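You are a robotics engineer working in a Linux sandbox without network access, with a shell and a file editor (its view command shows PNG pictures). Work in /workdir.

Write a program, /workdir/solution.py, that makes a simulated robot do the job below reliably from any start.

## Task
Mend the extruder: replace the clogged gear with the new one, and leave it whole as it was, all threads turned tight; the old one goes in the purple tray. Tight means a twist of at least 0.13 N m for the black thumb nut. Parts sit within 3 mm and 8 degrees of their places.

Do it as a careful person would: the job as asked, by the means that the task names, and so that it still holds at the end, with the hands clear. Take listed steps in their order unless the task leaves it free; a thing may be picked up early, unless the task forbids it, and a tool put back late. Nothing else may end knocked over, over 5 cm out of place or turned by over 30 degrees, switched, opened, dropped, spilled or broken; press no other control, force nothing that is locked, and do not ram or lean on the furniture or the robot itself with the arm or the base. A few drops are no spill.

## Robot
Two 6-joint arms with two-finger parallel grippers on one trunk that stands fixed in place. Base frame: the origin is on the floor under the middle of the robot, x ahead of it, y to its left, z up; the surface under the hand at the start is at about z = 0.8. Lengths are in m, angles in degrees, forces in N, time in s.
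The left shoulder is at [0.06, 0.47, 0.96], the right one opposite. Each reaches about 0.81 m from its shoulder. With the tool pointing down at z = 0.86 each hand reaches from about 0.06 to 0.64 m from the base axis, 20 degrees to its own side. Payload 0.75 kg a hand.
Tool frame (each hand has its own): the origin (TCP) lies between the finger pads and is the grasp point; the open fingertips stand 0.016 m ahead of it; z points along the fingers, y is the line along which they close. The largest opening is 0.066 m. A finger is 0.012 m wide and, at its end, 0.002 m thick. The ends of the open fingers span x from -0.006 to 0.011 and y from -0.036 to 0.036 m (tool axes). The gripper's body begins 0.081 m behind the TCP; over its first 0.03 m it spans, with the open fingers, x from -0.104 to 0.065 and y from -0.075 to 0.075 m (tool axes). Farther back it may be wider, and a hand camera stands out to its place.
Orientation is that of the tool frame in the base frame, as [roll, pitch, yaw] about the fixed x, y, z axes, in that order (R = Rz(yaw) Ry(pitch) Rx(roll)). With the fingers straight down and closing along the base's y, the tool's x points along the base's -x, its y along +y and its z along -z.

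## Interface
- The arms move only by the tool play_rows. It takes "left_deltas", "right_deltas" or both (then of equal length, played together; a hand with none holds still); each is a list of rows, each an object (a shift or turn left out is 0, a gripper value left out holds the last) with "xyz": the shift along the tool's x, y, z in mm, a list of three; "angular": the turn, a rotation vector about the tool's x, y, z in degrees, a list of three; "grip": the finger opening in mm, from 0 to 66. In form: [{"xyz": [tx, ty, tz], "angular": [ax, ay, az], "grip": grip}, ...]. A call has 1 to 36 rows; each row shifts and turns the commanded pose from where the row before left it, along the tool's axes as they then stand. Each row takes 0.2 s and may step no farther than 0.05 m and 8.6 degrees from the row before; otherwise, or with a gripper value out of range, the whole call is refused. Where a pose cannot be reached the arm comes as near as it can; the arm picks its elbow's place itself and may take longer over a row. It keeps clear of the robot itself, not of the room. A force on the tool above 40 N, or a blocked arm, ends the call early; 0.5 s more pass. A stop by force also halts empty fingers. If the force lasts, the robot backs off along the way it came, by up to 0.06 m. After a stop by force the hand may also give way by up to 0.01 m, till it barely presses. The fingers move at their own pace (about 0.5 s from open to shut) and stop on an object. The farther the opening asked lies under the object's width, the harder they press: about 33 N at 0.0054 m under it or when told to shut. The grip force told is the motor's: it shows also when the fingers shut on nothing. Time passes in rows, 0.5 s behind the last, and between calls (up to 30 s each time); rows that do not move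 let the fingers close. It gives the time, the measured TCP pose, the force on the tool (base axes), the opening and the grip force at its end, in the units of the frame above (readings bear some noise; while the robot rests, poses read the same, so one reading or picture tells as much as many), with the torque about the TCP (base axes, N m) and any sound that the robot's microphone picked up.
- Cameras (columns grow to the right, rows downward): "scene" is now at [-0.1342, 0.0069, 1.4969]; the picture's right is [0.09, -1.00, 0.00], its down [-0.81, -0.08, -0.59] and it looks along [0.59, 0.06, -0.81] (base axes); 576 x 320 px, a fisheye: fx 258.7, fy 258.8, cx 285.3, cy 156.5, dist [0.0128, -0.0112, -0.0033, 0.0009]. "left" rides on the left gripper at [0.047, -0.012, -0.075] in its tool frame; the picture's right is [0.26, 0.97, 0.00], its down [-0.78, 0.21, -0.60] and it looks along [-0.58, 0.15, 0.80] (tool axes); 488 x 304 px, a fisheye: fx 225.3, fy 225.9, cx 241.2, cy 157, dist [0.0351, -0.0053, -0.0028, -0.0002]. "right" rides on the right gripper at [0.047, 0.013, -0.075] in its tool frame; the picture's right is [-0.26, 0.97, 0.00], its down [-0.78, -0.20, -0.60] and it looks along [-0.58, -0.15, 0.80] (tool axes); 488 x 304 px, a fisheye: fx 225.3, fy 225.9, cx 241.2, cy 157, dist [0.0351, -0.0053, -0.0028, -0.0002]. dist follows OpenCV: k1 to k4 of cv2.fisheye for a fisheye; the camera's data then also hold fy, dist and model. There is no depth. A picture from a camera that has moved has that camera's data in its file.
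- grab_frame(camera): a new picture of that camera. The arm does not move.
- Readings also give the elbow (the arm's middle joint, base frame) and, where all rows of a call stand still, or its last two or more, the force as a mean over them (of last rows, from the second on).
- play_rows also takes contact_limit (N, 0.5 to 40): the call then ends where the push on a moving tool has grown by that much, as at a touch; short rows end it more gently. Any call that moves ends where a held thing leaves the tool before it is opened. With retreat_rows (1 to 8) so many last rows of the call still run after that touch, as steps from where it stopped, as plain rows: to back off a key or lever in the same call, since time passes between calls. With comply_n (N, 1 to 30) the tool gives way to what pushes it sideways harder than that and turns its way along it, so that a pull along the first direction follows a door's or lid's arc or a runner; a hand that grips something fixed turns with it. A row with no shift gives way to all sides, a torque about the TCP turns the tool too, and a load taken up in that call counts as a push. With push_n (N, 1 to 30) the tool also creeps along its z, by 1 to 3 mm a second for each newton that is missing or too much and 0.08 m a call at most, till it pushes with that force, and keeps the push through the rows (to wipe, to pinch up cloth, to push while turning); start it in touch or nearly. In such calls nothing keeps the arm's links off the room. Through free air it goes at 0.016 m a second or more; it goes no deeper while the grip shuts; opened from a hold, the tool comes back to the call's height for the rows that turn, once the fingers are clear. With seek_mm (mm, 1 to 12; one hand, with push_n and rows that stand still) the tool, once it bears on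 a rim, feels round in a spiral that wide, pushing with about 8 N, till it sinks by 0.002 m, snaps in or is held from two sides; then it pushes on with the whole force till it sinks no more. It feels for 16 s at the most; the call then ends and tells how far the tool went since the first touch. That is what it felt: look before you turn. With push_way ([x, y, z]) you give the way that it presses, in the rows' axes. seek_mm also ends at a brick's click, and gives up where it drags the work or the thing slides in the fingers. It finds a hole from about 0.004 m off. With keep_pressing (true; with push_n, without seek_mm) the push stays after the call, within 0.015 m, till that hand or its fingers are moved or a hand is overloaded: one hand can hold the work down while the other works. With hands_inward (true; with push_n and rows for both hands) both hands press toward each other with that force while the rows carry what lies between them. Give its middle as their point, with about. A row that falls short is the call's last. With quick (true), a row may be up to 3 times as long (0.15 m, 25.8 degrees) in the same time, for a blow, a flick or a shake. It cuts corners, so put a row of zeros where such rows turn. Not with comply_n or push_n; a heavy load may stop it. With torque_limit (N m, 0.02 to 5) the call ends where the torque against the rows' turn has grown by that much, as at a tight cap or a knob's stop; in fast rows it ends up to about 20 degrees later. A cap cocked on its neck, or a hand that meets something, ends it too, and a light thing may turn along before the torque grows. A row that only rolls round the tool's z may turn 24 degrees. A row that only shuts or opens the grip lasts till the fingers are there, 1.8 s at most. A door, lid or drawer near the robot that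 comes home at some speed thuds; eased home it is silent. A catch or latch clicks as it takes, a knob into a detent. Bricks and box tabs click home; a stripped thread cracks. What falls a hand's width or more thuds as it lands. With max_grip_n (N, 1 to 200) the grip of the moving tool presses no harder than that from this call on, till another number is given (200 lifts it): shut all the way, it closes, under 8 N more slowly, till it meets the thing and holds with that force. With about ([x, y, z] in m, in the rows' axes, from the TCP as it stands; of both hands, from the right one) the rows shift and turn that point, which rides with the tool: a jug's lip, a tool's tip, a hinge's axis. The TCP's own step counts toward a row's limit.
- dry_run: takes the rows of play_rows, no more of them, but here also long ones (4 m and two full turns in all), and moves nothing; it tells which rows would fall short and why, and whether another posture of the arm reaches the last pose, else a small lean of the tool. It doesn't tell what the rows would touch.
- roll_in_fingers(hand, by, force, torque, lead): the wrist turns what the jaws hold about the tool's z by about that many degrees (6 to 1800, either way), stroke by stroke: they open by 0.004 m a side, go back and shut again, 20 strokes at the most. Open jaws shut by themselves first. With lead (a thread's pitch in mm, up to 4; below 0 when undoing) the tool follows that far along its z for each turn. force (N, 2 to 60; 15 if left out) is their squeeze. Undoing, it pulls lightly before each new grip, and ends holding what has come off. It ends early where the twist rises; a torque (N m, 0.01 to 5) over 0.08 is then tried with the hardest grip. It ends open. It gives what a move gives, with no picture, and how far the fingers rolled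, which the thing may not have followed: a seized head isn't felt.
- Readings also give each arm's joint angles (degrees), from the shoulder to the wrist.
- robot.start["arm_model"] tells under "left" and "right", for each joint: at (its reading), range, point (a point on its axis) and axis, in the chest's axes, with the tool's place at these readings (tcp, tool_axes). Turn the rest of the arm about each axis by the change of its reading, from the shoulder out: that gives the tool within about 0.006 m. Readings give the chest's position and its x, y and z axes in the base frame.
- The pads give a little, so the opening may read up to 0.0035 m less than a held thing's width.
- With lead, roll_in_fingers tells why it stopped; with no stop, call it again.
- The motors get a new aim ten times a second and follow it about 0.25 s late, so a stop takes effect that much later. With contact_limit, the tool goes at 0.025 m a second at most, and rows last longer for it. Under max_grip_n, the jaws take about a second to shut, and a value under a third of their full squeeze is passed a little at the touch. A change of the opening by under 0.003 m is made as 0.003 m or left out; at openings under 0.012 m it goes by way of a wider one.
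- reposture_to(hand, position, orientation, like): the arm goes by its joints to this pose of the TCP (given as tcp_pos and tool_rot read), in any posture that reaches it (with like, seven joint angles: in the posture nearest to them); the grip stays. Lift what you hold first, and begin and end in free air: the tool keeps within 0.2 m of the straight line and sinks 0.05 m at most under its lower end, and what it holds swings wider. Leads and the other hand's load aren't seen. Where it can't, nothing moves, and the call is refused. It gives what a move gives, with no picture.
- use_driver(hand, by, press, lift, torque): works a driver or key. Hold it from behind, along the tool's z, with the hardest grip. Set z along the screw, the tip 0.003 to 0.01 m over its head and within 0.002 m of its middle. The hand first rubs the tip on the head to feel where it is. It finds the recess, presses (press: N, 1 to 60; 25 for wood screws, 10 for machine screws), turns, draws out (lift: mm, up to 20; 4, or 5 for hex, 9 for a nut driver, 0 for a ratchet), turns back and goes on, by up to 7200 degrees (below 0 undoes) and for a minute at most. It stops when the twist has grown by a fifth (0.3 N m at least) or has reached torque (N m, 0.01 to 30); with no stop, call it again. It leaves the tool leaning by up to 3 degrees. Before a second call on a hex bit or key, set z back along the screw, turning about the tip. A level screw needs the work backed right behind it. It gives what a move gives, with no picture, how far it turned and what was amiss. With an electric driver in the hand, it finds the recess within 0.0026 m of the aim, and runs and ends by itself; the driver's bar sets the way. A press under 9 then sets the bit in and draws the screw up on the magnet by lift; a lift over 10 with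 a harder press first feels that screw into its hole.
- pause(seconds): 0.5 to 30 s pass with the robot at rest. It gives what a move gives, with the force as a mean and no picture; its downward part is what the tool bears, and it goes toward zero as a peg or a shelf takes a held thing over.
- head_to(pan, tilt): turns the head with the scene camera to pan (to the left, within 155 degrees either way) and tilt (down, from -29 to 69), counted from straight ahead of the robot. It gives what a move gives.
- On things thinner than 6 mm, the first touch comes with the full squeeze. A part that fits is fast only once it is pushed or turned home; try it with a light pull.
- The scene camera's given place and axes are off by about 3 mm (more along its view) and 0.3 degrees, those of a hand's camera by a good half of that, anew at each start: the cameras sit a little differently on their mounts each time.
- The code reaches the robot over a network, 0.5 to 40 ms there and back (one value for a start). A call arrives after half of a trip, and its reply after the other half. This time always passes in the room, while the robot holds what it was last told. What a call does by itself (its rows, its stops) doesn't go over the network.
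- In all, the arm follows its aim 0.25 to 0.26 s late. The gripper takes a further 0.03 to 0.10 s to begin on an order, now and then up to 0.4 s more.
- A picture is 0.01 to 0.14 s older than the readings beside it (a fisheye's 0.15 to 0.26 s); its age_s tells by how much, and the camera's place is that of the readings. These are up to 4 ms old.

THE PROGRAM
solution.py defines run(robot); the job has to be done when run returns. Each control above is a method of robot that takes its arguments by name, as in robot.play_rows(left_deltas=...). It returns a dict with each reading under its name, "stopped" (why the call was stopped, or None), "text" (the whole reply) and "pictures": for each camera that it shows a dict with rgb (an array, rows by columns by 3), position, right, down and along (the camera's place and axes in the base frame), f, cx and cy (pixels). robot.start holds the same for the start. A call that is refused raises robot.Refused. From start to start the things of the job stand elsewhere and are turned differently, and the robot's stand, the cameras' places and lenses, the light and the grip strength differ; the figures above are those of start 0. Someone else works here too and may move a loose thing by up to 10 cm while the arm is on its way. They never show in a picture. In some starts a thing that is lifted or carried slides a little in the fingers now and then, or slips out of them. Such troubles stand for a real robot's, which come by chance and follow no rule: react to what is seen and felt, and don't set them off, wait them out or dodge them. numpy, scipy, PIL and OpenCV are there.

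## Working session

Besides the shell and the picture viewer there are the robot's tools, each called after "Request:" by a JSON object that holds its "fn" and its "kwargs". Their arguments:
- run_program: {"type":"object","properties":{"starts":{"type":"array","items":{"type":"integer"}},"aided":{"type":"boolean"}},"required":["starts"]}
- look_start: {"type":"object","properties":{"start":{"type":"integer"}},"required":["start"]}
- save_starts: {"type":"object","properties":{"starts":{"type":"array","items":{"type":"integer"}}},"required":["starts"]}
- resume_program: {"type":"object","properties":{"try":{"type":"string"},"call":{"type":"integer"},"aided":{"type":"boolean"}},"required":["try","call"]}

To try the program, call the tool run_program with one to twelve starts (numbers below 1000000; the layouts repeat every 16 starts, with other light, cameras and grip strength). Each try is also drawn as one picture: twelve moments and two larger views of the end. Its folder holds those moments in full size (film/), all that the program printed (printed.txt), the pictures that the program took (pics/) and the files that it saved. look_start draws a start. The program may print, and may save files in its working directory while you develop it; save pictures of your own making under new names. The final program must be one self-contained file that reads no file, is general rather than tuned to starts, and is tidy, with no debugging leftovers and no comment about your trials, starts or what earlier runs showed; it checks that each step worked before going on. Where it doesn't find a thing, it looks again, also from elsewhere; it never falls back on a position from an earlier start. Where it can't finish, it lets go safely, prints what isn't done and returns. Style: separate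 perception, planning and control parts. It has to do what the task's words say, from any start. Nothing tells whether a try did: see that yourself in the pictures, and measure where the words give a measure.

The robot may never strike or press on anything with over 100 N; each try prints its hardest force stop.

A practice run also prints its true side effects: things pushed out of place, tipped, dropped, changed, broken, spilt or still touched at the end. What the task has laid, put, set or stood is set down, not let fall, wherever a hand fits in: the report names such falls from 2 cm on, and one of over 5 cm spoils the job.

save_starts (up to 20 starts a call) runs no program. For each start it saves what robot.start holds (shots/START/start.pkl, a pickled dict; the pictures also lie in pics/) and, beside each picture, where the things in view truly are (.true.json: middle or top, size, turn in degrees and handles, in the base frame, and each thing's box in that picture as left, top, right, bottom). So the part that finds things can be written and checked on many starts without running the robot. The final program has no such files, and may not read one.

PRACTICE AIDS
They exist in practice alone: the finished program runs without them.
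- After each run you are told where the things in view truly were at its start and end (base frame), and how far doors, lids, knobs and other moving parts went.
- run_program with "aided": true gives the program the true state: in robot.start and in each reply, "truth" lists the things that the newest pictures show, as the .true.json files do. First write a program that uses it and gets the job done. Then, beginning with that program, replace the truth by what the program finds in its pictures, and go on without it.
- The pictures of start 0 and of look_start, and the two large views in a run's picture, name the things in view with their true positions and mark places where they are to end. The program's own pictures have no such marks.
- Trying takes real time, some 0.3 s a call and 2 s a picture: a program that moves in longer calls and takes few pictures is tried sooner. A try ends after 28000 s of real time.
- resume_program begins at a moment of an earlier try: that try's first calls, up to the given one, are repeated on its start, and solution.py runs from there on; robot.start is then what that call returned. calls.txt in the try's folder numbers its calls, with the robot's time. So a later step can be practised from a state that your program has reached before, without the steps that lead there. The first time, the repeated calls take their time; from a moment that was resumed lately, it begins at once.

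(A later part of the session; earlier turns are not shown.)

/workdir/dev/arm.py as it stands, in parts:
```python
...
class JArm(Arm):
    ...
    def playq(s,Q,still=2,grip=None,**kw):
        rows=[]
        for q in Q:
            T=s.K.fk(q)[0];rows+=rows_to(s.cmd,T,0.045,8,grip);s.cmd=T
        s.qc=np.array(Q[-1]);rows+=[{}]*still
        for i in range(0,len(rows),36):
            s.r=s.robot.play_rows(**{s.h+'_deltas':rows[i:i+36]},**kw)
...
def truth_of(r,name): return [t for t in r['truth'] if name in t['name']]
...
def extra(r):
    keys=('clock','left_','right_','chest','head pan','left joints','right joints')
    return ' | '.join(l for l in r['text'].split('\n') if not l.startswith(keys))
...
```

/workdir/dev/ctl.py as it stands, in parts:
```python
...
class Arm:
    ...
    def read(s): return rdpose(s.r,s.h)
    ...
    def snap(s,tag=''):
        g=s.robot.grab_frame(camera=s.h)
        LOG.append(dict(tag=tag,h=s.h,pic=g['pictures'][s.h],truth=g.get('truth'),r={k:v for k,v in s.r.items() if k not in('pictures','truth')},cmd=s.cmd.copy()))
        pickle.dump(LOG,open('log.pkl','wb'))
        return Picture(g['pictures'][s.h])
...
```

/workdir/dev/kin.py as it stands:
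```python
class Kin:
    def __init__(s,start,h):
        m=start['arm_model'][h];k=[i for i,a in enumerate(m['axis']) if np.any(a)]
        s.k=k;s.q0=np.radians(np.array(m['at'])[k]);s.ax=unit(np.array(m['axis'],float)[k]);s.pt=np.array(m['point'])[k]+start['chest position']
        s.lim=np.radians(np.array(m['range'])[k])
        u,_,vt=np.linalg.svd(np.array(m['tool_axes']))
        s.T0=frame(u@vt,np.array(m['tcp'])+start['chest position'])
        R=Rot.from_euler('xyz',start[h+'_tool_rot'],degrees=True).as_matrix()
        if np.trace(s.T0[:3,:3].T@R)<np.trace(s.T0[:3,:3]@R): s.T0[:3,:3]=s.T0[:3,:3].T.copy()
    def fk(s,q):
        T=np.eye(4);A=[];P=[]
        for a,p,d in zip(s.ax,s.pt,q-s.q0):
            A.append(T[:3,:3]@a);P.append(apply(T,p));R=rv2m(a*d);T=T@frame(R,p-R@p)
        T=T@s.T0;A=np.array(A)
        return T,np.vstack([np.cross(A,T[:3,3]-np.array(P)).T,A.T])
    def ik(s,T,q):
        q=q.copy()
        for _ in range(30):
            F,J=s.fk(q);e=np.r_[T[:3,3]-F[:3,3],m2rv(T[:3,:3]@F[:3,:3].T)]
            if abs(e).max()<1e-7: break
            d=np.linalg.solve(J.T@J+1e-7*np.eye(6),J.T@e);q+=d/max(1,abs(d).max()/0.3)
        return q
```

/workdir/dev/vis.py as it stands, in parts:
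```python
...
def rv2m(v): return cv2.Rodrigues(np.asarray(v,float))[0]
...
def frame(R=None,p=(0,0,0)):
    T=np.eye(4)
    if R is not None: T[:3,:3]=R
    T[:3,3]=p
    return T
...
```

```bash
cd /workdir; head -16 runs/008*/printed.txt | sed 's/ngear[^t]*t0//'
```

```text
grip 24.2 [416.4 111.3 895.8] J6 42.8 F [0.7, -0.3, 0.3] Tz 0.0 0.0187 33.0  
       eotor[425 130 39] y-173 t0  eover[426 122 69] y-173 t0 b nut[440 139 80] y-173 t0 b nut[413 104 80] y-173 t0 cgear[426 122 54] y-173 t0
push8 25.7 [417.7 109.4 895.4] J6 42.8 F [-0.3, -1.3, 9.3] Tz 0.02 0.0187 32.8  
       eotor[426 129 39] y-172 t0  eover[427 120 69] y-172 t0 b nut[441 138 80] y-172 t0 b nut[414 103 80] y-173 t0 cgear[427 120 54] y-172 t0
tighten 26.8 [418.1 109.3 895.3] J6 35.5 F [0.0, -0.3, 7.5] Tz 0.11 0.0187 32.7  
       eotor[427 128 39] y-173 t0  eover[428 120 69] y-173 t0 b nut[442 137 80] y-173 t0 b nut[414 103 80] y-180 t0 cgear[428 120 54] y-173 t0
tighten 27.9 [418.8 109.3 895.1] J6 27.5 F [-1.1, -0.1, 8.2] Tz 0.12 0.0185 33.3  
       eotor[430 127 39] y-178 t0  eover[430 119 69] y-178 t0 b nut[445 134 80] y-178 t0 b nut[415 103 80] y173 t0 cgear[430 119 54] y-178 t0
undo 29.0 [421.9 110.2 895.3] J6 34.5 F [2.5, -0.6, 6.3] Tz -0.07 0.0185 32.9  
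       eotor[431 129 39] y-172 t0  eover[432 121 69] y-172 t0 b nut[445 138 80] y-172 t0 b nut[419 103 80] y180 t0 cgear[432 121 54] y-172 t0
undo 30.2 [423.6 110.4 895. ] J6 42.4 F [1.6, -2.3, 10.7] Tz -0.11 0.0187 33.1  
       eotor[431 130 39] y-169 t0  eover[433 122 69] y-169 t0 b nut[445 140 80] y-169 t0 b nut[420 103 80] y-172 t0 cgear[432 122 54] y-169 t0
undo 31.3 [423.4 110.6 895.1] J6 50.3 F [1.1, 1.0, 7.4] Tz -0.11 0.0187 33.0  
       eotor[431 130 39] y-169 t0  eover[432 122 69] y-169 t0 b nut[445 140 80] y-169 t0 b nut[420 104 80] y-164 t0 cgear[432 122 54] y-169 t0
push16 32.8 [423.7 110.1 894.9] J6 50.7 F [-0.7, 1.6, 18.0] Tz -0.08 0.0189 33.0  
       eotor[431 130 39] y-169 t0  eover[432 121 69] y-169 t0 b nut[445 140 80] y-169 t0 b nut[420 103 80] y-163 t0 cgear[432 122 54] y-169 t0
```

```bash
cd /workdir; cat > dev/e5.py <<'E'
def run(robot):
    L=JArm(robot,'left')
    L.rows([{'grip':0}],'grip',max_grip_n=200)
    j0=L.r['left_joint angles'][6]-L.r['left_joint angles'][0];cum=0
    def step(a,p,n=2):
        nonlocal cum
        L.r=r=robot.play_rows(left_deltas=[{'angular':[0,0,a/n]}]*n+[{}],push_n=p);cum+=a
        tz=[r['left_ft_torque'][2]]
        t={x['name']:x for x in r['truth']};m=t['extruder cover'];nut=min(truth_of(r,'nut'),key=lambda x:np.linalg.norm(np.array(x['centre'])[:2]-L.read[:2,3]))
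        lag=cum+(r['left_joint angles'][6]-r['left_joint angles'][0]-j0)
        print(p,a,'lag %.1f'%lag,'Tz',tz,'F',r['left_contact_force'],np.round(L.read[:3,3]*1000,1),'motor',m['yaw'],m['tilt'],'rel',(m['yaw']-nut['yaw']+180)%360-180,'slip',(cum+nut['yaw']+173+180)%360-180,extra(r))
    step(0,14,6)
    for k in range(6): step(-10,14)
    for k in range(10): step(10,14)
    for p in (20,26,30):
        step(0,p,4)
        for k in range(4): step(8,p)
    for k in range(8): step(-8,30)
    L.snap('end')
E
cat dev/vis.py dev/ctl.py dev/am.py dev/kin.py dev/arm.py dev/e5.py > solution.py
```

```text
(no output)
```

Request:
{"fn": "resume_program", "kwargs": {"try": "006_start0", "call": 19, "aided": true}}

```text
start 0: the program ran to its end; ended at 71 s after 42 calls; force stops 0; side effects: extruder cover is still touched; extruder nut is still touched; picture: runs/009_start0/film.png
truly, at the start (base frame, m): extruder motor middle [0.426, 0.13, 0.839], turned -174.0 degrees; new gear middle [0.485, 0.076, 0.81], turned 22.0 degrees; extruder cover middle [0.427, 0.122, 0.869], turned -174.0 degrees; black thumb nut middle [0.441, 0.139, 0.88], turned -174.0 degrees; black thumb nut middle [0.413, 0.105, 0.88], turned -174.0 degrees; worn tray top [0.463, -0.047, 0.804], turned -92.0 degrees; purple tray middle [0.463, -0.047, 0.811], turned -92.0 degrees; sanding block middle [0.64, 0.0, 0.815], turned -75.0 degrees; grey printed cover middle [0.625, 0.16, 0.815], turned -90.0 degrees
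truly, at the end (base frame, m): extruder motor middle [0.455, 0.106, 0.839], turned 162.0 degrees; new gear middle [0.485, 0.076, 0.81], turned 22.0 degrees; extruder cover middle [0.452, 0.098, 0.869], turned 162.0 degrees; black thumb nut middle [0.472, 0.108, 0.88], turned 162.0 degrees; black thumb nut middle [0.433, 0.088, 0.88], turned 122.0 degrees; clogged gear middle [0.452, 0.098, 0.854], turned 162.0 degrees; worn tray top [0.463, -0.047, 0.804], turned -92.0 degrees; purple tray middle [0.463, -0.047, 0.811], turned -92.0 degrees; grey printed cover middle [0.625, 0.16, 0.815], turned -90.0 degrees; sanding block middle [0.64, 0.0, 0.815], turned -75.0 degrees; hex key middle [0.72, 0.14, 0.802], turned -85.0 degrees; green misprint middle [0.68, 0.245, 0.817], turned -90.0 degrees; brass insert of the orange mount middle [0.79, 0.13, 0.824], slid to 0.0 (shut 0.0, open 0.01); orange printed mount middle [0.79, 0.13, 0.81], turned -90.0 degrees; steel parts dish middle [0.82, 0.02, 0.821], turned -90.0 degrees; brass insert of the blue mount middle [0.81, 0.22, 0.824], slid to 0.0 (shut 0.0, open 0.01)
truly, parts that move: brass insert of the orange mount slides from 0 (shut) to 10 (open) mm: 0 at the start, 0 to 0 on the way, 0 at the end; kitchen scale tare button slides from 0 (shut) to 2 (open) mm: -0 at the start, -0 to -0 on the way, -0 at the end; brass insert of the blue mount slides from 0 (shut) to 10 (open) mm: 0 at the start, 0 to 0 on the way, 0 at the end
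1, 1.0, 17.1] [420.9 106.6 894.1] motor -172.0 0 rel 15.0 slip 6.0 
14 10 lag 0.5 Tz [0.13] F [-1.9, 1.4, 13.7] [421.1 106.6 893.9] motor -180.0 0 rel 16.0 slip 7.0 
14 10 lag 0.7 Tz [0.13] F [-0.9, 0.2, 14.1] [421.6 106.3 893.8] motor 172.0 0 rel 17.0 slip 8.0 
20 0 lag 0.6 Tz [0.09] F [-2.7, 1.4, 21.3] [421.8 106.  893.7] motor 172.0 0 rel 17.0 slip 8.0 
20 8 lag 0.7 Tz [0.12] F [-1.0, 2.1, 21.6] [423.7 105.2 893.4] motor 165.0 0 rel 17.0 slip 9.0 
20 8 lag 0.8 Tz [0.14] F [-2.5, 2.2, 20.1] [424.3 105.  893.1] motor 157.0 0 rel 17.0 slip 9.0 
20 8 lag 0.8 Tz [0.13] F [-0.3, -0.9, 21.2] [425. 104. 893.] motor 150.0 1 rel 18.0 slip 9.0 
20 8 lag 0.5 Tz [0.08] F [-1.7, 1.3, 19.3] [424.7 103.3 893. ] motor 142.0 1 rel 18.0 slip 9.0 
26 0 lag 0.4 Tz [0.05] F [-3.7, 2.7, 28.3] [425.2 102.8 892.5] motor 142.0 1 rel 18.0 slip 9.0 
26 8 lag 1.0 Tz [0.15] F [-2.1, 2.8, 25.8] [426.  102.1 891.1] motor 137.0 1 rel 19.0 slip 11.0 
26 8 lag 0.8 Tz [0.17] F [-2.9, 2.0, 24.7] [426.7 101.5 890.8] motor 129.0 1 rel 19.0 slip 11.0 
26 8 lag 0.6 Tz [0.12] F [-2.2, 2.1, 25.6] [426.8 101.1 890.6] motor 121.0 1 rel 19.0 slip 11.0 
26 8 lag 0.6 Tz [0.11] F [-2.2, 2.4, 26.8] [428.4 101.1 889.4] motor 115.0 0 rel 20.0 slip 12.0 
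30 0 lag 0.5 Tz [0.09] F [-2.6, 2.6, 33.4] [428.8 101.  889. ] motor 115.0 0 rel 21.0 slip 11.0 
30 8 lag 0.7 Tz [0.14] F [-1.9, 3.3, 31.5] [428.8 101.1 888.9] motor 115.0 0 rel 29.0 slip 11.0 
30 8 lag 0.6 Tz [0.13] F [-2.5, 3.7, 31.2] [428.9 100.9 888.9] motor 115.0 0 rel 37.0 slip 11.0 
30 8 lag 0.7 Tz [0.15] F [-3.1, 2.5, 31.8] [428.9 101.  888.7] motor 115.0 0 rel 45.0 slip 11.0 
30 8 lag 0.6 Tz [0.12] F [-2.4, 3.9, 31.9] [428.9 101.  888.6] motor 115.0 0 rel 54.0 slip 10.0 
30 -8 lag -0.7 Tz [-0.24] F [-5.5, 4.5, 31.0] [429.  100.8 888.5] motor 115.0 0 rel 47.0 slip 9.0 
30 -8 lag -0.9 Tz [-0.22] F [-2.2, 2.8, 31.3] [429.7  99.1 888.3] motor 120.0 0 rel 44.0 slip 9.0 
30 -8 lag -0.7 Tz [-0.37] F [-1.4, 0.2, 30.1] [430.9  97.7 888.2] motor 127.0 0 rel 43.0 slip 9.0 
30 -8 lag -1.0 Tz [-0.32] F [0.2, -0.9, 31.3] [432.3  96.2 888. ] motor 134.0 1 rel 43.0 slip 8.0 
30 -8 lag -1.0 Tz [-0.4] F [0.3, -0.1, 29.5] [432.8  95.3 888.2] motor 141.0 1 rel 42.0 slip 8.0 
30 -8 lag -1.1 Tz [-0.38] F [2.5, -2.2, 33.3] [434.5  94.7 888.3] motor 148.0 1 rel 41.0 slip 8.0 
30 -8 lag -1.5 Tz [-0.42] F [3.4, -2.2, 32.0] [435.1  94.8 888.7] motor 155.0 1 rel 41.0 slip 7.0 
30 -8 lag -1.1 Tz [-0.4] F [3.9, -3.3, 33.6] [435.8  95.2 889.1] motor 162.0 1 rel 40.0 slip 7.0
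```

```bash
cd /workdir; head -14 runs/009*/printed.txt | sed 's/ngear[^t]*t0//'
```

```text
grip 24.2 [416.4 111.3 895.8] J6 42.8 F [0.7, -0.3, 0.3] Tz 0.0 0.0187 33.0  
       eotor[425 130 39] y-173 t0  eover[426 122 69] y-173 t0 b nut[440 139 80] y-173 t0 b nut[413 104 80] y-173 t0 cgear[426 122 54] y-173 t0
14 0 lag -0.1 Tz [0.02] F [-2.5, 0.9, 15.1] [418.5 108.6 895.2] motor -172.0 0 rel 0.0 slip 1.0 
14 -10 lag -0.4 Tz [-0.06] F [-1.6, 1.0, 12.9] [419.6 107.5 895.3] motor -169.0 0 rel -7.0 slip 1.0 
14 -10 lag -0.6 Tz [-0.08] F [-1.5, 0.0, 15.0] [419.8 107.3 895.2] motor -169.0 0 rel -17.0 slip 1.0 
14 -10 lag -0.4 Tz [-0.06] F [-1.6, 2.1, 13.8] [419.7 107.3 895.2] motor -168.0 0 rel -26.0 slip 1.0 
14 -10 lag 0.0 Tz [-0.08] F [-1.4, 1.2, 17.2] [419.7 107.3 895.1] motor -168.0 0 rel -37.0 slip 2.0 
14 -10 lag -0.4 Tz [-0.08] F [-3.3, 4.6, 13.0] [419.7 107.3 895.2] motor -168.0 0 rel -47.0 slip 2.0 
14 -10 lag -0.6 Tz [-0.09] F [-3.7, 2.8, 13.7] [419.7 107.3 895.1] motor -168.0 0 rel -57.0 slip 2.0 
14 10 lag 0.8 Tz [0.06] F [-1.0, 1.2, 16.0] [419.8 107.3 895. ] motor -168.0 0 rel -49.0 slip 4.0 
14 10 lag 0.8 Tz [0.05] F [-2.1, 0.7, 15.1] [419.9 107.2 894.9] motor -168.0 0 rel -38.0 slip 3.0 
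14 10 lag 0.6 Tz [0.07] F [-1.6, 0.4, 15.4] [420.  107.2 894.9] motor -168.0 0 rel -28.0 slip 3.0 
14 10 lag 0.5 Tz [0.07] F [-2.1, 2.2, 15.2] [420.1 107.1 894.8] motor -168.0 0 rel -18.0 slip 3.0 
14 10 lag 0.5 Tz [0.08] F [-1.5, 0.0, 15.1] [420.1 107.  894.6] motor -168.0 0 rel -8.0 slip 3.0 
```

```bash
cd /workdir; sed -n 15,17p runs/009*/printed.txt; cat > dev/e5.py <<'E'
def run(robot):
    L=JArm(robot,'left')
    L.cmd=frame(rv2m(-np.radians([.8,1.1,-.2]))@L.read[:3,:3],L.read[:3,3]+[.0008,.001,.0089]);L.qc=L.K.ik(L.cmd,L.q)
    L.rows([{'grip':0}],'grip',max_grip_n=200)
    D=[]
    def to(q,tag):
        L.playq([(L.qc+q)/2,q],still=3);r=L.r
        m=truth_of(r,'extruder cover')[0]
        D.append((L.qc.copy(),L.q,r['left_mean force'],r['left_ft_torque']))
        print(tag,'e',np.degrees(L.qc-L.q),'q',np.degrees(L.q-q0),'F',r['left_mean force'],r['left_ft_torque'],m['centre'],m['yaw'],m['tilt'])
    q0=L.q;J=L.K.fk(q0)[1]
    print(J)
    base=q0+np.radians([0,-.5,.15,0,-.2,0])
    to(base,'0')
    Kj=np.array([100,200,150,20,40,10.])
    def dq(F): return J.T@np.r_[F,0,0,0]/Kj
    for f in (5,10,15,20): to(base+dq([0,0,-f]),f'fz{f}')
    b=base+dq([0,0,-20])
    for j,a in ((0,.7),(1,.5),(2,.7),(3,1.5),(4,1.2),(5,1)):
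        for s in (1,-1,0): to(b+np.eye(6)[j]*np.radians(a*s),f'j{j+1} {a*s}')
    pickle.dump((J,D),open('stiff.pkl','wb'))
E
cat dev/vis.py dev/ctl.py dev/am.py dev/kin.py dev/arm.py dev/e5.py > solution.py
```

```text
14 10 lag 0.7 Tz [0.11] F [-1.4, 1.1, 15.6] [420.1 106.9 894.5] motor -168.0 0 rel 2.0 slip 3.0 
14 10 lag 0.4 Tz [0.1] F [-2.6, 3.7, 14.0] [420.1 106.8 894.4] motor -168.0 0 rel 11.0 slip 4.0 
14 10 lag 0.6 Tz [0.19] F [-1.1, 1.0, 17.1] [420.9 106.6 894.1] motor -172.0 0 rel 15.0 slip 6.0 
```

Request:
{"fn": "resume_program", "kwargs": {"try": "006_start0", "call": 19, "aided": true}}

```text
start 0: the program ran to its end; ended at 59 s after 24 calls; force stops 0; side effects: extruder nut is still touched; picture: runs/010_start0/film.png
truly, at the start (base frame, m): extruder motor middle [0.426, 0.13, 0.839], turned -174.0 degrees; new gear middle [0.485, 0.076, 0.81], turned 22.0 degrees; extruder cover middle [0.427, 0.122, 0.869], turned -174.0 degrees; black thumb nut middle [0.441, 0.139, 0.88], turned -174.0 degrees; black thumb nut middle [0.413, 0.105, 0.88], turned -174.0 degrees; worn tray top [0.463, -0.047, 0.804], turned -92.0 degrees; purple tray middle [0.463, -0.047, 0.811], turned -92.0 degrees; sanding block middle [0.64, 0.0, 0.815], turned -75.0 degrees; grey printed cover middle [0.625, 0.16, 0.815], turned -90.0 degrees
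truly, at the end (base frame, m): extruder motor middle [0.424, 0.13, 0.839], turned -173.0 degrees; new gear middle [0.485, 0.076, 0.81], turned 22.0 degrees; extruder cover middle [0.425, 0.122, 0.869], turned -173.0 degrees; black thumb nut middle [0.439, 0.139, 0.88], turned -173.0 degrees; black thumb nut middle [0.412, 0.104, 0.88], turned -169.0 degrees; clogged gear middle [0.425, 0.122, 0.854], turned -173.0 degrees; worn tray top [0.463, -0.047, 0.804], turned -92.0 degrees; purple tray middle [0.463, -0.047, 0.811], turned -92.0 degrees; grey printed cover middle [0.625, 0.16, 0.815], turned -90.0 degrees; sanding block middle [0.64, 0.0, 0.815], turned -75.0 degrees; green misprint middle [0.68, 0.245, 0.817], turned -90.0 degrees; hex key middle [0.72, 0.14, 0.802], turned -85.0 degrees; brass insert of the orange mount middle [0.79, 0.13, 0.824], slid to 0.0 (shut 0.0, open 0.01); orange printed mount middle [0.79, 0.13, 0.81], turned -90.0 degrees; brass insert of the blue mount middle [0.81, 0.22, 0.824], slid to 0.0 (shut 0.0, open 0.01); blue printed mount middle [0.81, 0.22, 0.81], turned -90.0 degrees
truly, parts that move: brass insert of the orange mount slides from 0 (shut) to 10 (open) mm: 0 at the start, 0 to 0 on the way, 0 at the end; kitchen scale tare button slides from 0 (shut) to 2 (open) mm: -0 at the start, -0 to -0 on the way, -0 at the end; brass insert of the blue mount slides from 0 (shut) to 10 (open) mm: 0 at the start, 0 to 0 on the way, 0 at the end
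.07 -0.1 ] F [-0.45, 0.05, 21.81] [-0.03, 0.0, 0.0] [0.426, 0.121, 0.869] -173.0 0
j2 0.5 e [-0.06  2.89  2.26 -0.19 -0.42  0.13] q [ 0.06  0.01  0.05  0.07 -0.02 -0.13] F [0.33, -0.38, 27.92] [0.07, 0.05, -0.02] [0.426, 0.121, 0.869] -173.0 0
j2 -0.5 e [-0.07  1.94  2.15 -0.15 -0.35  0.12] q [ 0.07 -0.04  0.15  0.02 -0.09 -0.12] F [2.27, -2.68, 20.43] [0.07, -0.02, -0.05] [0.426, 0.121, 0.869] -173.0 0
j2 0.0 e [-0.07  2.55  1.97 -0.15 -0.14  0.12] q [ 0.07 -0.15  0.33  0.02 -0.3  -0.12] F [-0.36, 0.2, 21.89] [0.03, -0.03, -0.07] [0.425, 0.121, 0.869] -173.0 0
j3 0.7 e [-0.07  2.6   2.56 -0.12 -0.01  0.11] q [ 0.07 -0.2   0.45 -0.01 -0.42 -0.11] F [2.58, -2.68, 25.37] [0.0, -0.08, 0.01] [0.425, 0.121, 0.869] -173.0 0
j3 -0.7 e [-0.08  2.42  1.45 -0.12 -0.31  0.11] q [ 0.08 -0.02  0.16 -0.01 -0.13 -0.11] F [-2.61, 2.36, 20.04] [0.02, 0.0, -0.03] [0.425, 0.121, 0.869] -173.0 0
j3 0.0 e [-0.1   2.42  2.15 -0.04 -0.33  0.09] q [ 0.1  -0.02  0.16 -0.09 -0.1  -0.09] F [0.26, -0.1, 22.48] [-0.06, -0.02, -0.04] [0.425, 0.121, 0.869] -173.0 0
j4 1.5 e [ 0.28  2.4   2.12  0.46 -0.34  0.09] q [-0.28 -0.01  0.19  0.91 -0.1  -0.09] F [2.36, 0.3, 22.99] [0.19, -0.03, -0.03] [0.425, 0.121, 0.869] -173.0 0
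j4 -1.5 e [-0.54  2.4   2.07 -0.52 -0.2   0.1 ] q [ 0.54 -0.    0.24 -1.11 -0.23 -0.1 ] F [0.7, -3.09, 21.87] [-0.04, 0.07, -0.04] [0.425, 0.121, 0.869] -173.0 0
j4 0.0 e [-0.19  2.39  2.06  0.08 -0.21  0.18] q [ 0.19  0.01  0.25 -0.21 -0.22 -0.18] F [0.57, -0.31, 22.59] [0.01, -0.17, -0.05] [0.425, 0.121, 0.869] -173.0 0
j5 1.2 e [-0.14  2.39  2.04 -0.03  0.93  0.17] q [ 0.14  0.01  0.27 -0.1  -0.17 -0.17] F [3.98, -4.26, 21.31] [-0.01, -0.15, 0.0] [0.425, 0.122, 0.869] -173.0 0
j5 -1.2 e [-0.15  2.34  2.07 -0.04 -1.23  0.16] q [ 0.15  0.05  0.24 -0.09 -0.4  -0.16] F [-1.96, 1.57, 25.04] [0.21, 0.18, -0.04] [0.425, 0.121, 0.869] -173.0 0
j5 0.0 e [-0.16  2.34  2.08 -0.01 -0.23  0.06] q [ 0.16  0.06  0.23 -0.12 -0.21 -0.06] F [-0.56, 0.19, 21.26] [-0.01, 0.02, 0.03] [0.425, 0.122, 0.869] -173.0 0
j6 1 e [-0.1   2.31  2.06 -0.13 -0.15  0.61] q [ 0.1   0.08  0.25  0.   -0.28  0.39] F [0.55, -0.43, 22.93] [0.18, -0.05, -0.07] [0.425, 0.122, 0.869] -173.0 0
j6 -1 e [-0.09  2.31  2.04 -0.14 -0.13 -0.29] q [ 0.09  0.09  0.26  0.02 -0.3  -0.71] F [1.85, -1.81, 23.31] [0.16, 0.03, -0.01] [0.425, 0.121, 0.869] -173.0 0
j6 0 e [-0.07  2.24  2.17 -0.2  -0.32  0.58] q [ 0.07  0.16  0.14  0.07 -0.11 -0.58] F [-1.03, 0.81, 20.59] [-0.04, -0.09, -0.01] [0.425, 0.122, 0.869] -173.0 0
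```

```bash
cd /workdir; head -16 runs/010*/printed.txt | sed 's/  */ /g'
```

```text
grip 24.2 [416.4 111.3 895.8] J6 42.8 F [0.7, -0.3, 0.3] Tz 0.0 0.0187 33.0 
 eotor[425 130 39] y-173 t0 ngear[485 76 10] y22 t0 eover[426 122 69] y-173 t0 b nut[440 139 80] y-173 t0 b nut[413 104 80] y-173 t0 cgear[426 122 54] y-173 t0
[[-0.36 -0.05 -0.19 -0.14 -0.14 -0. ]
 [-0.36 0.05 0.19 -0.14 0.14 0. ]
 [-0. -0.51 -0.28 0. 0.01 0. ]
 [ 0. 0.71 0.71 -0.69 0.7 0.04]
 [ 0. 0.71 0.71 0.68 0.71 -0.02]
 [-1. 0. 0. 0.25 -0.01 1. ]]
0 e [-0.01 -0.49 0.17 -0.04 -0.29 -0. ] q [ 0.01 -0.01 -0.02 0.04 0.09 0. ] F [-2.59, 2.45, 0.35] [-0.03, -0.04, 0.02] [0.426, 0.122, 0.869] -173.0 0
fz5 e [-0.05 0.25 0.64 -0.06 -0.26 -0.02] q [ 0.05 -0.02 0.05 0.03 -0. 0.02] F [-0.01, -0.64, 3.76] [-0.04, -0.11, 0.02] [0.426, 0.121, 0.869] -173.0 0
fz10 e [-0.06 0.94 1.27 -0.1 -0.39 -0.03] q [ 0.06 0.01 -0.04 0.04 0.08 0.03] F [-2.07, 1.37, 10.53] [0.0, -0.1, 0.0] [0.426, 0.121, 0.869] -173.0 0
fz15 e [-0.08 1.71 1.73 -0.05 -0.38 0. ] q [ 0.08 -0.03 0.04 -0.04 0. -0. ] F [-0.57, 0.36, 17.2] [-0.03, -0.04, -0.01] [0.426, 0.121, 0.869] -173.0 0
fz20 e [-0.1 2.43 2.26 -0.04 -0.44 -0.01] q [ 0.1 -0.03 0.04 -0.09 0. 0.01] F [-0.4, -0.37, 23.13] [0.01, -0.15, 0.01] [0.426, 0.121, 0.869] -173.0 0
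j1 0.7 e [ 0.55 2.44 2.24 0.09 -0.45 0. ] q [ 0.15 -0.04 0.06 -0.22 0.01 -0. ] F [0.49, 0.7, 22.78] [-0.05, 0.01, 0.0] [0.426, 0.121, 0.869] -173.0 0
j1 -0.7 e [-0.76 2.41 2.26 -0.15 -0.43 0.12] q [ 0.06 -0.01 0.05 0.02 -0.01 -0.12] F [-0.76, -0.65, 23.3] [-0.03, -0.09, -0.1] [0.426, 0.121, 0.869] -173.0 0
j1 0.0 e [-0.03 2.4 2.28 -0.23 -0.5 0.1 ] q [ 0.03 0. 0.02 0.1 0.07 -0.1 ] F [-0.45, 0.05, 21.81] [-0.03, 0.0, 0.0] [0.426, 0.121, 0.869] -173.0 0
```

```bash
cd /workdir && ls && ls dev runs && wc -l dev/*.py
```

```text
dev
pics
runs
shots
solution.py
start0
dev:
a.png
am.py
arm.py
ctl.py
e2.py
e3.py
e4.py
e5.py
kin.py
m_left.png
m_right.png
m_scene.png
plot.py
show.py
t1.py
t2.py
t3.py
tab.py
vis.py

runs:
002_start1
003_start0
004_start0
005_start1
005_start5
006_start0
007_start0
008_start0
009_start0
010_start0
    1 dev/am.py
   64 dev/arm.py
   72 dev/ctl.py
   33 dev/e2.py
   24 dev/e3.py
   24 dev/e4.py
   21 dev/e5.py
   22 dev/kin.py
   20 dev/plot.py
   12 dev/show.py
   47 dev/t1.py
   18 dev/t2.py
   12 dev/t3.py
   13 dev/tab.py
  111 dev/vis.py
  494 total
```

```bash
cd /workdir && cat dev/vis.py dev/ctl.py
```

```text
import numpy as np, cv2
from scipy.spatial.transform import Rotation as Rot

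def rv2m(v): return cv2.Rodrigues(np.asarray(v,float))[0]
def m2rv(R): return Rot.from_matrix(R).as_rotvec()
def frame(R=None,p=(0,0,0)):
    T=np.eye(4)
    if R is not None: T[:3,:3]=R
    T[:3,3]=p
    return T
def inv(T): return frame(T[:3,:3].T,-T[:3,:3].T@T[:3,3])
def apply(T,P): return np.asarray(P,float)@T[:3,:3].T+T[:3,3]
def rz(deg): return rv2m([0,0,np.radians(deg)])
def unit(v): return v/np.linalg.norm(v,axis=-1,keepdims=True)

class Picture:
    def __init__(s,d):
        s.rgb=np.asarray(d['rgb']).astype(np.float32)
        u,_,vt=np.linalg.svd(np.array([d['right'],d['down'],d['along']],float).T)
        s.pose=frame(u@vt,d['position'])
        s.f=np.array([d['f'],d['fy']]); s.c=np.array([d['cx'],d['cy']]); s.k=np.array(d['dist'])
        s.h,s.w=s.rgb.shape[:2]
    def bend(s,t):
        q=t*t
        return t*(1+q*(s.k[0]+q*(s.k[1]+q*(s.k[2]+q*s.k[3]))))
    def project(s,P):
        r=np.maximum(np.hypot(P[...,0],P[...,1]),1e-12)
        return P[...,:2]*(s.bend(np.arctan2(r,P[...,2]))/r)[...,None]*s.f+s.c
    def rays(s,uv):
        m=(np.asarray(uv,float)-s.c)/s.f
        d=np.maximum(np.hypot(m[...,0],m[...,1]),1e-9); t=d.copy()
        for _ in range(6): t=t*d/s.bend(t)
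        return np.concatenate([m*(np.sin(t)/d)[...,None],np.cos(t)[...,None]],-1)
    def sample(s,uv,img=None):
        uv=uv.astype(np.float32)
        return cv2.remap(s.rgb if img is None else img,uv[...,0],uv[...,1],cv2.INTER_LINEAR,borderMode=cv2.BORDER_REPLICATE)

class Box:
    def __init__(s,lo,hi,mat,use=True):
        s.lo=np.array(lo)/1000.;s.hi=np.array(hi)/1000.;s.mat=mat;s.use=use
    def hit(s,o,d):
        d=np.where(abs(d)<1e-12,1e-12,d)
        a=(s.lo-o)/d;b=(s.hi-o)/d
        n=np.minimum(a,b);t=n.max(-1)
        return np.where((t<np.maximum(a,b).min(-1))&(t>0),t,np.inf),n.argmax(-1)
    def edges(s,o,step):
        P=[];D=[]
        for a in range(3):
            n=max(1,int((s.hi[a]-s.lo[a])/step)-1)
            for i in (s.lo,s.hi):
                for j in (s.lo,s.hi):
                    p=np.zeros((n,3));p[:,a]=np.linspace(s.lo[a],s.hi[a],n+2)[1:-1]
                    p[:,(a+1)%3]=i[(a+1)%3];p[:,(a+2)%3]=j[(a+2)%3]
                    P.append(p);D.append(np.tile(np.eye(3)[a],(n,1)))
        return np.vstack(P),np.vstack(D)

class Cyl:
    def __init__(s,x,y,dia,z0,z1,mat,use=True):
        s.c=np.array([x,y])/1000.;s.r=dia/2000.;s.z=(z0/1000.,z1/1000.);s.mat=mat;s.use=use
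    def hit(s,o,d):
        e=o[:2]-s.c;A=np.maximum((d[...,:2]**2).sum(-1),1e-12);B=d[...,:2]@e
        q=B*B-A*(e@e-s.r**2);w=np.sqrt(np.maximum(q,0))
        dz=np.where(abs(d[...,2])<1e-12,1e-12,d[...,2])
        a=(s.z[0]-o[2])/dz;b=(s.z[1]-o[2])/dz
        side=(-B-w)/A;cap=np.minimum(a,b);t=np.maximum(side,cap)
        return np.where((q>0)&(t<np.minimum((-B+w)/A,np.maximum(a,b)))&(t>0),t,np.inf),np.where(cap>side,2,0)
    def edges(s,o,step):
        a=np.linspace(0,2*np.pi,max(10,int(2*np.pi*s.r/step)),endpoint=False)
        P=[np.c_[s.c[0]+s.r*np.cos(a),s.c[1]+s.r*np.sin(a),0*a+z] for z in s.z]
        D=[np.c_[-np.sin(a),np.cos(a),0*a]]*2
        e=o[:2]-s.c;L=np.linalg.norm(e)
        if L>1.2*s.r:
            n=max(1,int((s.z[1]-s.z[0])/step)-1);z=np.linspace(*s.z,n+2)[1:-1]
            for sg in (-1,1):
                b=np.arctan2(e[1],e[0])+sg*np.arccos(s.r/L)
                P.append(np.c_[0*z+s.c[0]+s.r*np.cos(b),0*z+s.c[1]+s.r*np.sin(b),z]);D.append(np.tile([0,0,1.],(n,1)))
        return np.vstack(P),np.vstack(D)

def cast(model,o,d):
    h=[m.hit(o,d) for m in model]
    t=np.array([x[0] for x in h]);i=t.argmin(0);tm=t.min(0)
    f=np.take_along_axis(np.array([x[1] for x in h]),i[None],0)[0]
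    return tm,np.where(np.isfinite(tm),i,-1),np.where(np.isfinite(tm),f,0)

def outline(pic,model,T,px=2.5):
    """visible edge samples; T object->camera"""
    Ti=inv(T);o=Ti[:3,3]
    P=[];D=[];I=[]
    for i,m in enumerate(model):
        if m.use:
            c=(m.lo+m.hi)/2 if isinstance(m,Box) else np.r_[m.c,np.mean(m.z)]
            p,d=m.edges(o,px*np.linalg.norm(c-o)/pic.f[0]);P.append(p);D.append(d);I.append(np.full(len(p),i))
    P=np.vstack(P);D=np.vstack(D);I=np.concatenate(I)
    L=np.linalg.norm(P-o,axis=1)
    k=cast(model,o,(P-o)/L[:,None])[0]>L-3e-4
    P,D,I=P[k],D[k],I[k]
    uv=pic.project(apply(T,P));t=unit(pic.project(apply(T,P+1e-5*D))-uv);n=np.c_[-t[:,1],t[:,0]]
    S=[cast(model,o,pic.rays(uv+a*n)@Ti[:3,:3].T) for a in (-2,-.5,.5,2)]
    lab=np.array([s[1]*3+s[2] for s in S])
    k=(lab[0]==lab[1])&(lab[2]==lab[3])&(lab[1]!=lab[2])&(uv>4).all(1)&(uv<[pic.w-5,pic.h-5]).all(1)
    return P[k],uv[k],n[k],I[k],S[1][1][k],S[2][1][k]

def draw(pic,model,T,scale=4,half=90,gamma=0.7,centre=None,extra=None):
    P,uv,n,I,a,b=outline(pic,model,T)
    c=np.round(uv.mean(0) if centre is None else centre).astype(int)
    M=np.array([[scale,0,scale*(half-c[0])],[0,scale,scale*(half-c[1])]],float)
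    im=cv2.warpAffine((255*(pic.rgb[:,:,::-1]/255)**gamma).astype(np.uint8),M,(2*half*scale,2*half*scale),flags=cv2.INTER_CUBIC)
    for p in uv@M[:,:2].T+M[:,2]: cv2.circle(im,tuple(np.round(p*16).astype(int)),16,(0,255,0),-1,cv2.LINE_AA,4)
    if extra is not None:
        for p in extra@M[:,:2].T+M[:,2]: cv2.circle(im,tuple(np.round(p*16).astype(int)),16,(255,0,0),-1,cv2.LINE_AA,4)
    return im
import pickle
def down(yaw): return rz(yaw)@np.diag([-1.,1,-1])
def rdpose(r,h): return frame(Rot.from_euler('xyz', r[h+'_tool_rot'], degrees=True).as_matrix(),r[h+'_tcp_pos'])
def rows_to(A,B,step=0.02,ang=6,grip=None,nmin=1):
    rv=m2rv(A[:3,:3].T@B[:3,:3]);dp=B[:3,3]-A[:3,3]
    n=int(max(nmin,np.ceil(np.linalg.norm(dp)/step),np.ceil(np.degrees(np.linalg.norm(rv))/ang)))
    rows=[];R=A[:3,:3]
    for i in range(n):
        row={'xyz':(R.T@dp/n*1000).tolist(),'angular':np.degrees(rv/n).tolist()}
        if grip is not None: row['grip']=grip
        rows.append(row);R=R@rv2m(rv/n)
    return rows
def perr(A,B): return np.r_[(A[:3,3]-B[:3,3])*1000,np.degrees(m2rv(A[:3,:3]@B[:3,:3].T))]
LOG=[]
class Arm:
    def __init__(s,robot,h):
        s.robot=robot;s.h=h;s.r=robot.start;s.cmd=rdpose(s.r,h)
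    @property
    def read(s): return rdpose(s.r,s.h)
    def note(s,tag=''):
        r=s.r;h=s.h
        print(tag,h[0],'t',r['clock'],'p',np.round(s.read[:3,3]*1000,1),'err',perr(s.read,s.cmd).round(1),'F',r[h+'_contact_force'],'T',r[h+'_ft_torque'],'w',r[h+'_width'],r[h+'_finger_force'],r['stopped'] or '')
    def go(s,T,tag='',step=0.02,ang=6,grip=None,nmin=1,still=0,**kw):
        rows=rows_to(s.cmd,T,step,ang,grip,nmin)+[{}]*still
        for i in range(0,len(rows),36):
            s.r=s.robot.play_rows(**{s.h+'_deltas':rows[i:i+36]},**kw)
        s.cmd=T.copy()
        if tag is not None: s.note(tag)
    def shift(s,d,tag='',**kw): s.go(frame(None,np.array(d)/1000.)@s.cmd,tag,**kw)
    def grip(s,w,**kw):
        s.r=s.robot.play_rows(**{s.h+'_deltas':[{'grip':w}]},**kw);s.note('grip')
    def snap(s,tag=''):
        g=s.robot.grab_frame(camera=s.h)
        LOG.append(dict(tag=tag,h=s.h,pic=g['pictures'][s.h],truth=g.get('truth'),r={k:v for k,v in s.r.items() if k not in('pictures','truth')},cmd=s.cmd.copy()))
        pickle.dump(LOG,open('log.pkl','wb'))
        return Picture(g['pictures'][s.h])
def extra(r):
    keys=('clock','left_','right_','chest','head pan')
    return ' | '.join(l for l in r['text'].split('\n') if not l.startswith(keys))
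def tprint(r,names=('motor','gear','nut','extruder cover')):
    print('   TRUTH',[(t['name'][-9:],t['centre'],t['yaw'],t['tilt']) for t in r.get('truth',[]) if any(n in t['name'] for n in names)])
def fit(pic,model,T,radii=(25,20,12,12,8,5,3,2,2)):
    lum=pic.rgb[...,2]*0.6+pic.rgb[...,1]*0.4
    val={'white':3,'black':1,'hole':0}
    v=np.array([val[m.mat] for m in model]+[2])
    for rad in radii:
        P,uv,n,I,a,b=outline(pic,model,T)
        sg=np.sign(v[b]-v[a]);k=sg!=0
        if rad>4: k&=np.array([model[i].mat!='hole' for i in I])
        P,uv,n,sg=P[k],uv[k],n[k],sg[k]
        s=np.arange(-rad-1,rad+1.01,0.25)
        pr=pic.sample(uv[:,None]+s[None,:,None]*n[:,None],lum)
        g=(pr[:,8:]-pr[:,:-8])*sg[:,None];s=s[4:-4]
        j=np.clip(g.argmax(1),1,len(s)-2);i=np.arange(len(j))
        d=s[j]+0.25*np.clip(0.5*(g[i,j-1]-g[i,j+1])/np.minimum(g[i,j-1]-2*g[i,j]+g[i,j+1],-1e-6),-1,1)
        w0=np.clip(g[i,j]/15,0,1)
        tg=uv+d[:,None]*n
        c=P.mean(0)
        for it in range(6):
            def res(x):
                return ((pic.project(apply(T,(P-c)@rv2m(x[3:]).T+c+x[:3]))-tg)*n).sum(1)
            r=res(np.zeros(6));J=np.array([(res(e*1e-6)-r)/1e-6 for e in np.eye(6)]).T
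            w=w0/(1+(r/(0.15*rad))**2)
            damp=np.diag([1e4]*3+[3e4*(rad>6)+1]*3)
            x=-np.linalg.solve(J.T@(w[:,None]*J)+damp,J.T@(w*r))
            T=T@frame(None,c+x[:3])@frame(rv2m(x[3:]))@frame(None,-c)
    return T,np.median(abs(r))
def whole(nuts=(-15.5,15.5)):
    model=[Box((-21,-21,65),(21,21,73),'white')]
    for s in nuts:
        model+=[Cyl(s,s,20,76,86,'black'),Cyl(s,s,9,73,76,'black',False),Cyl(s,s,5,86,86.01,'hole')]
    return model
```

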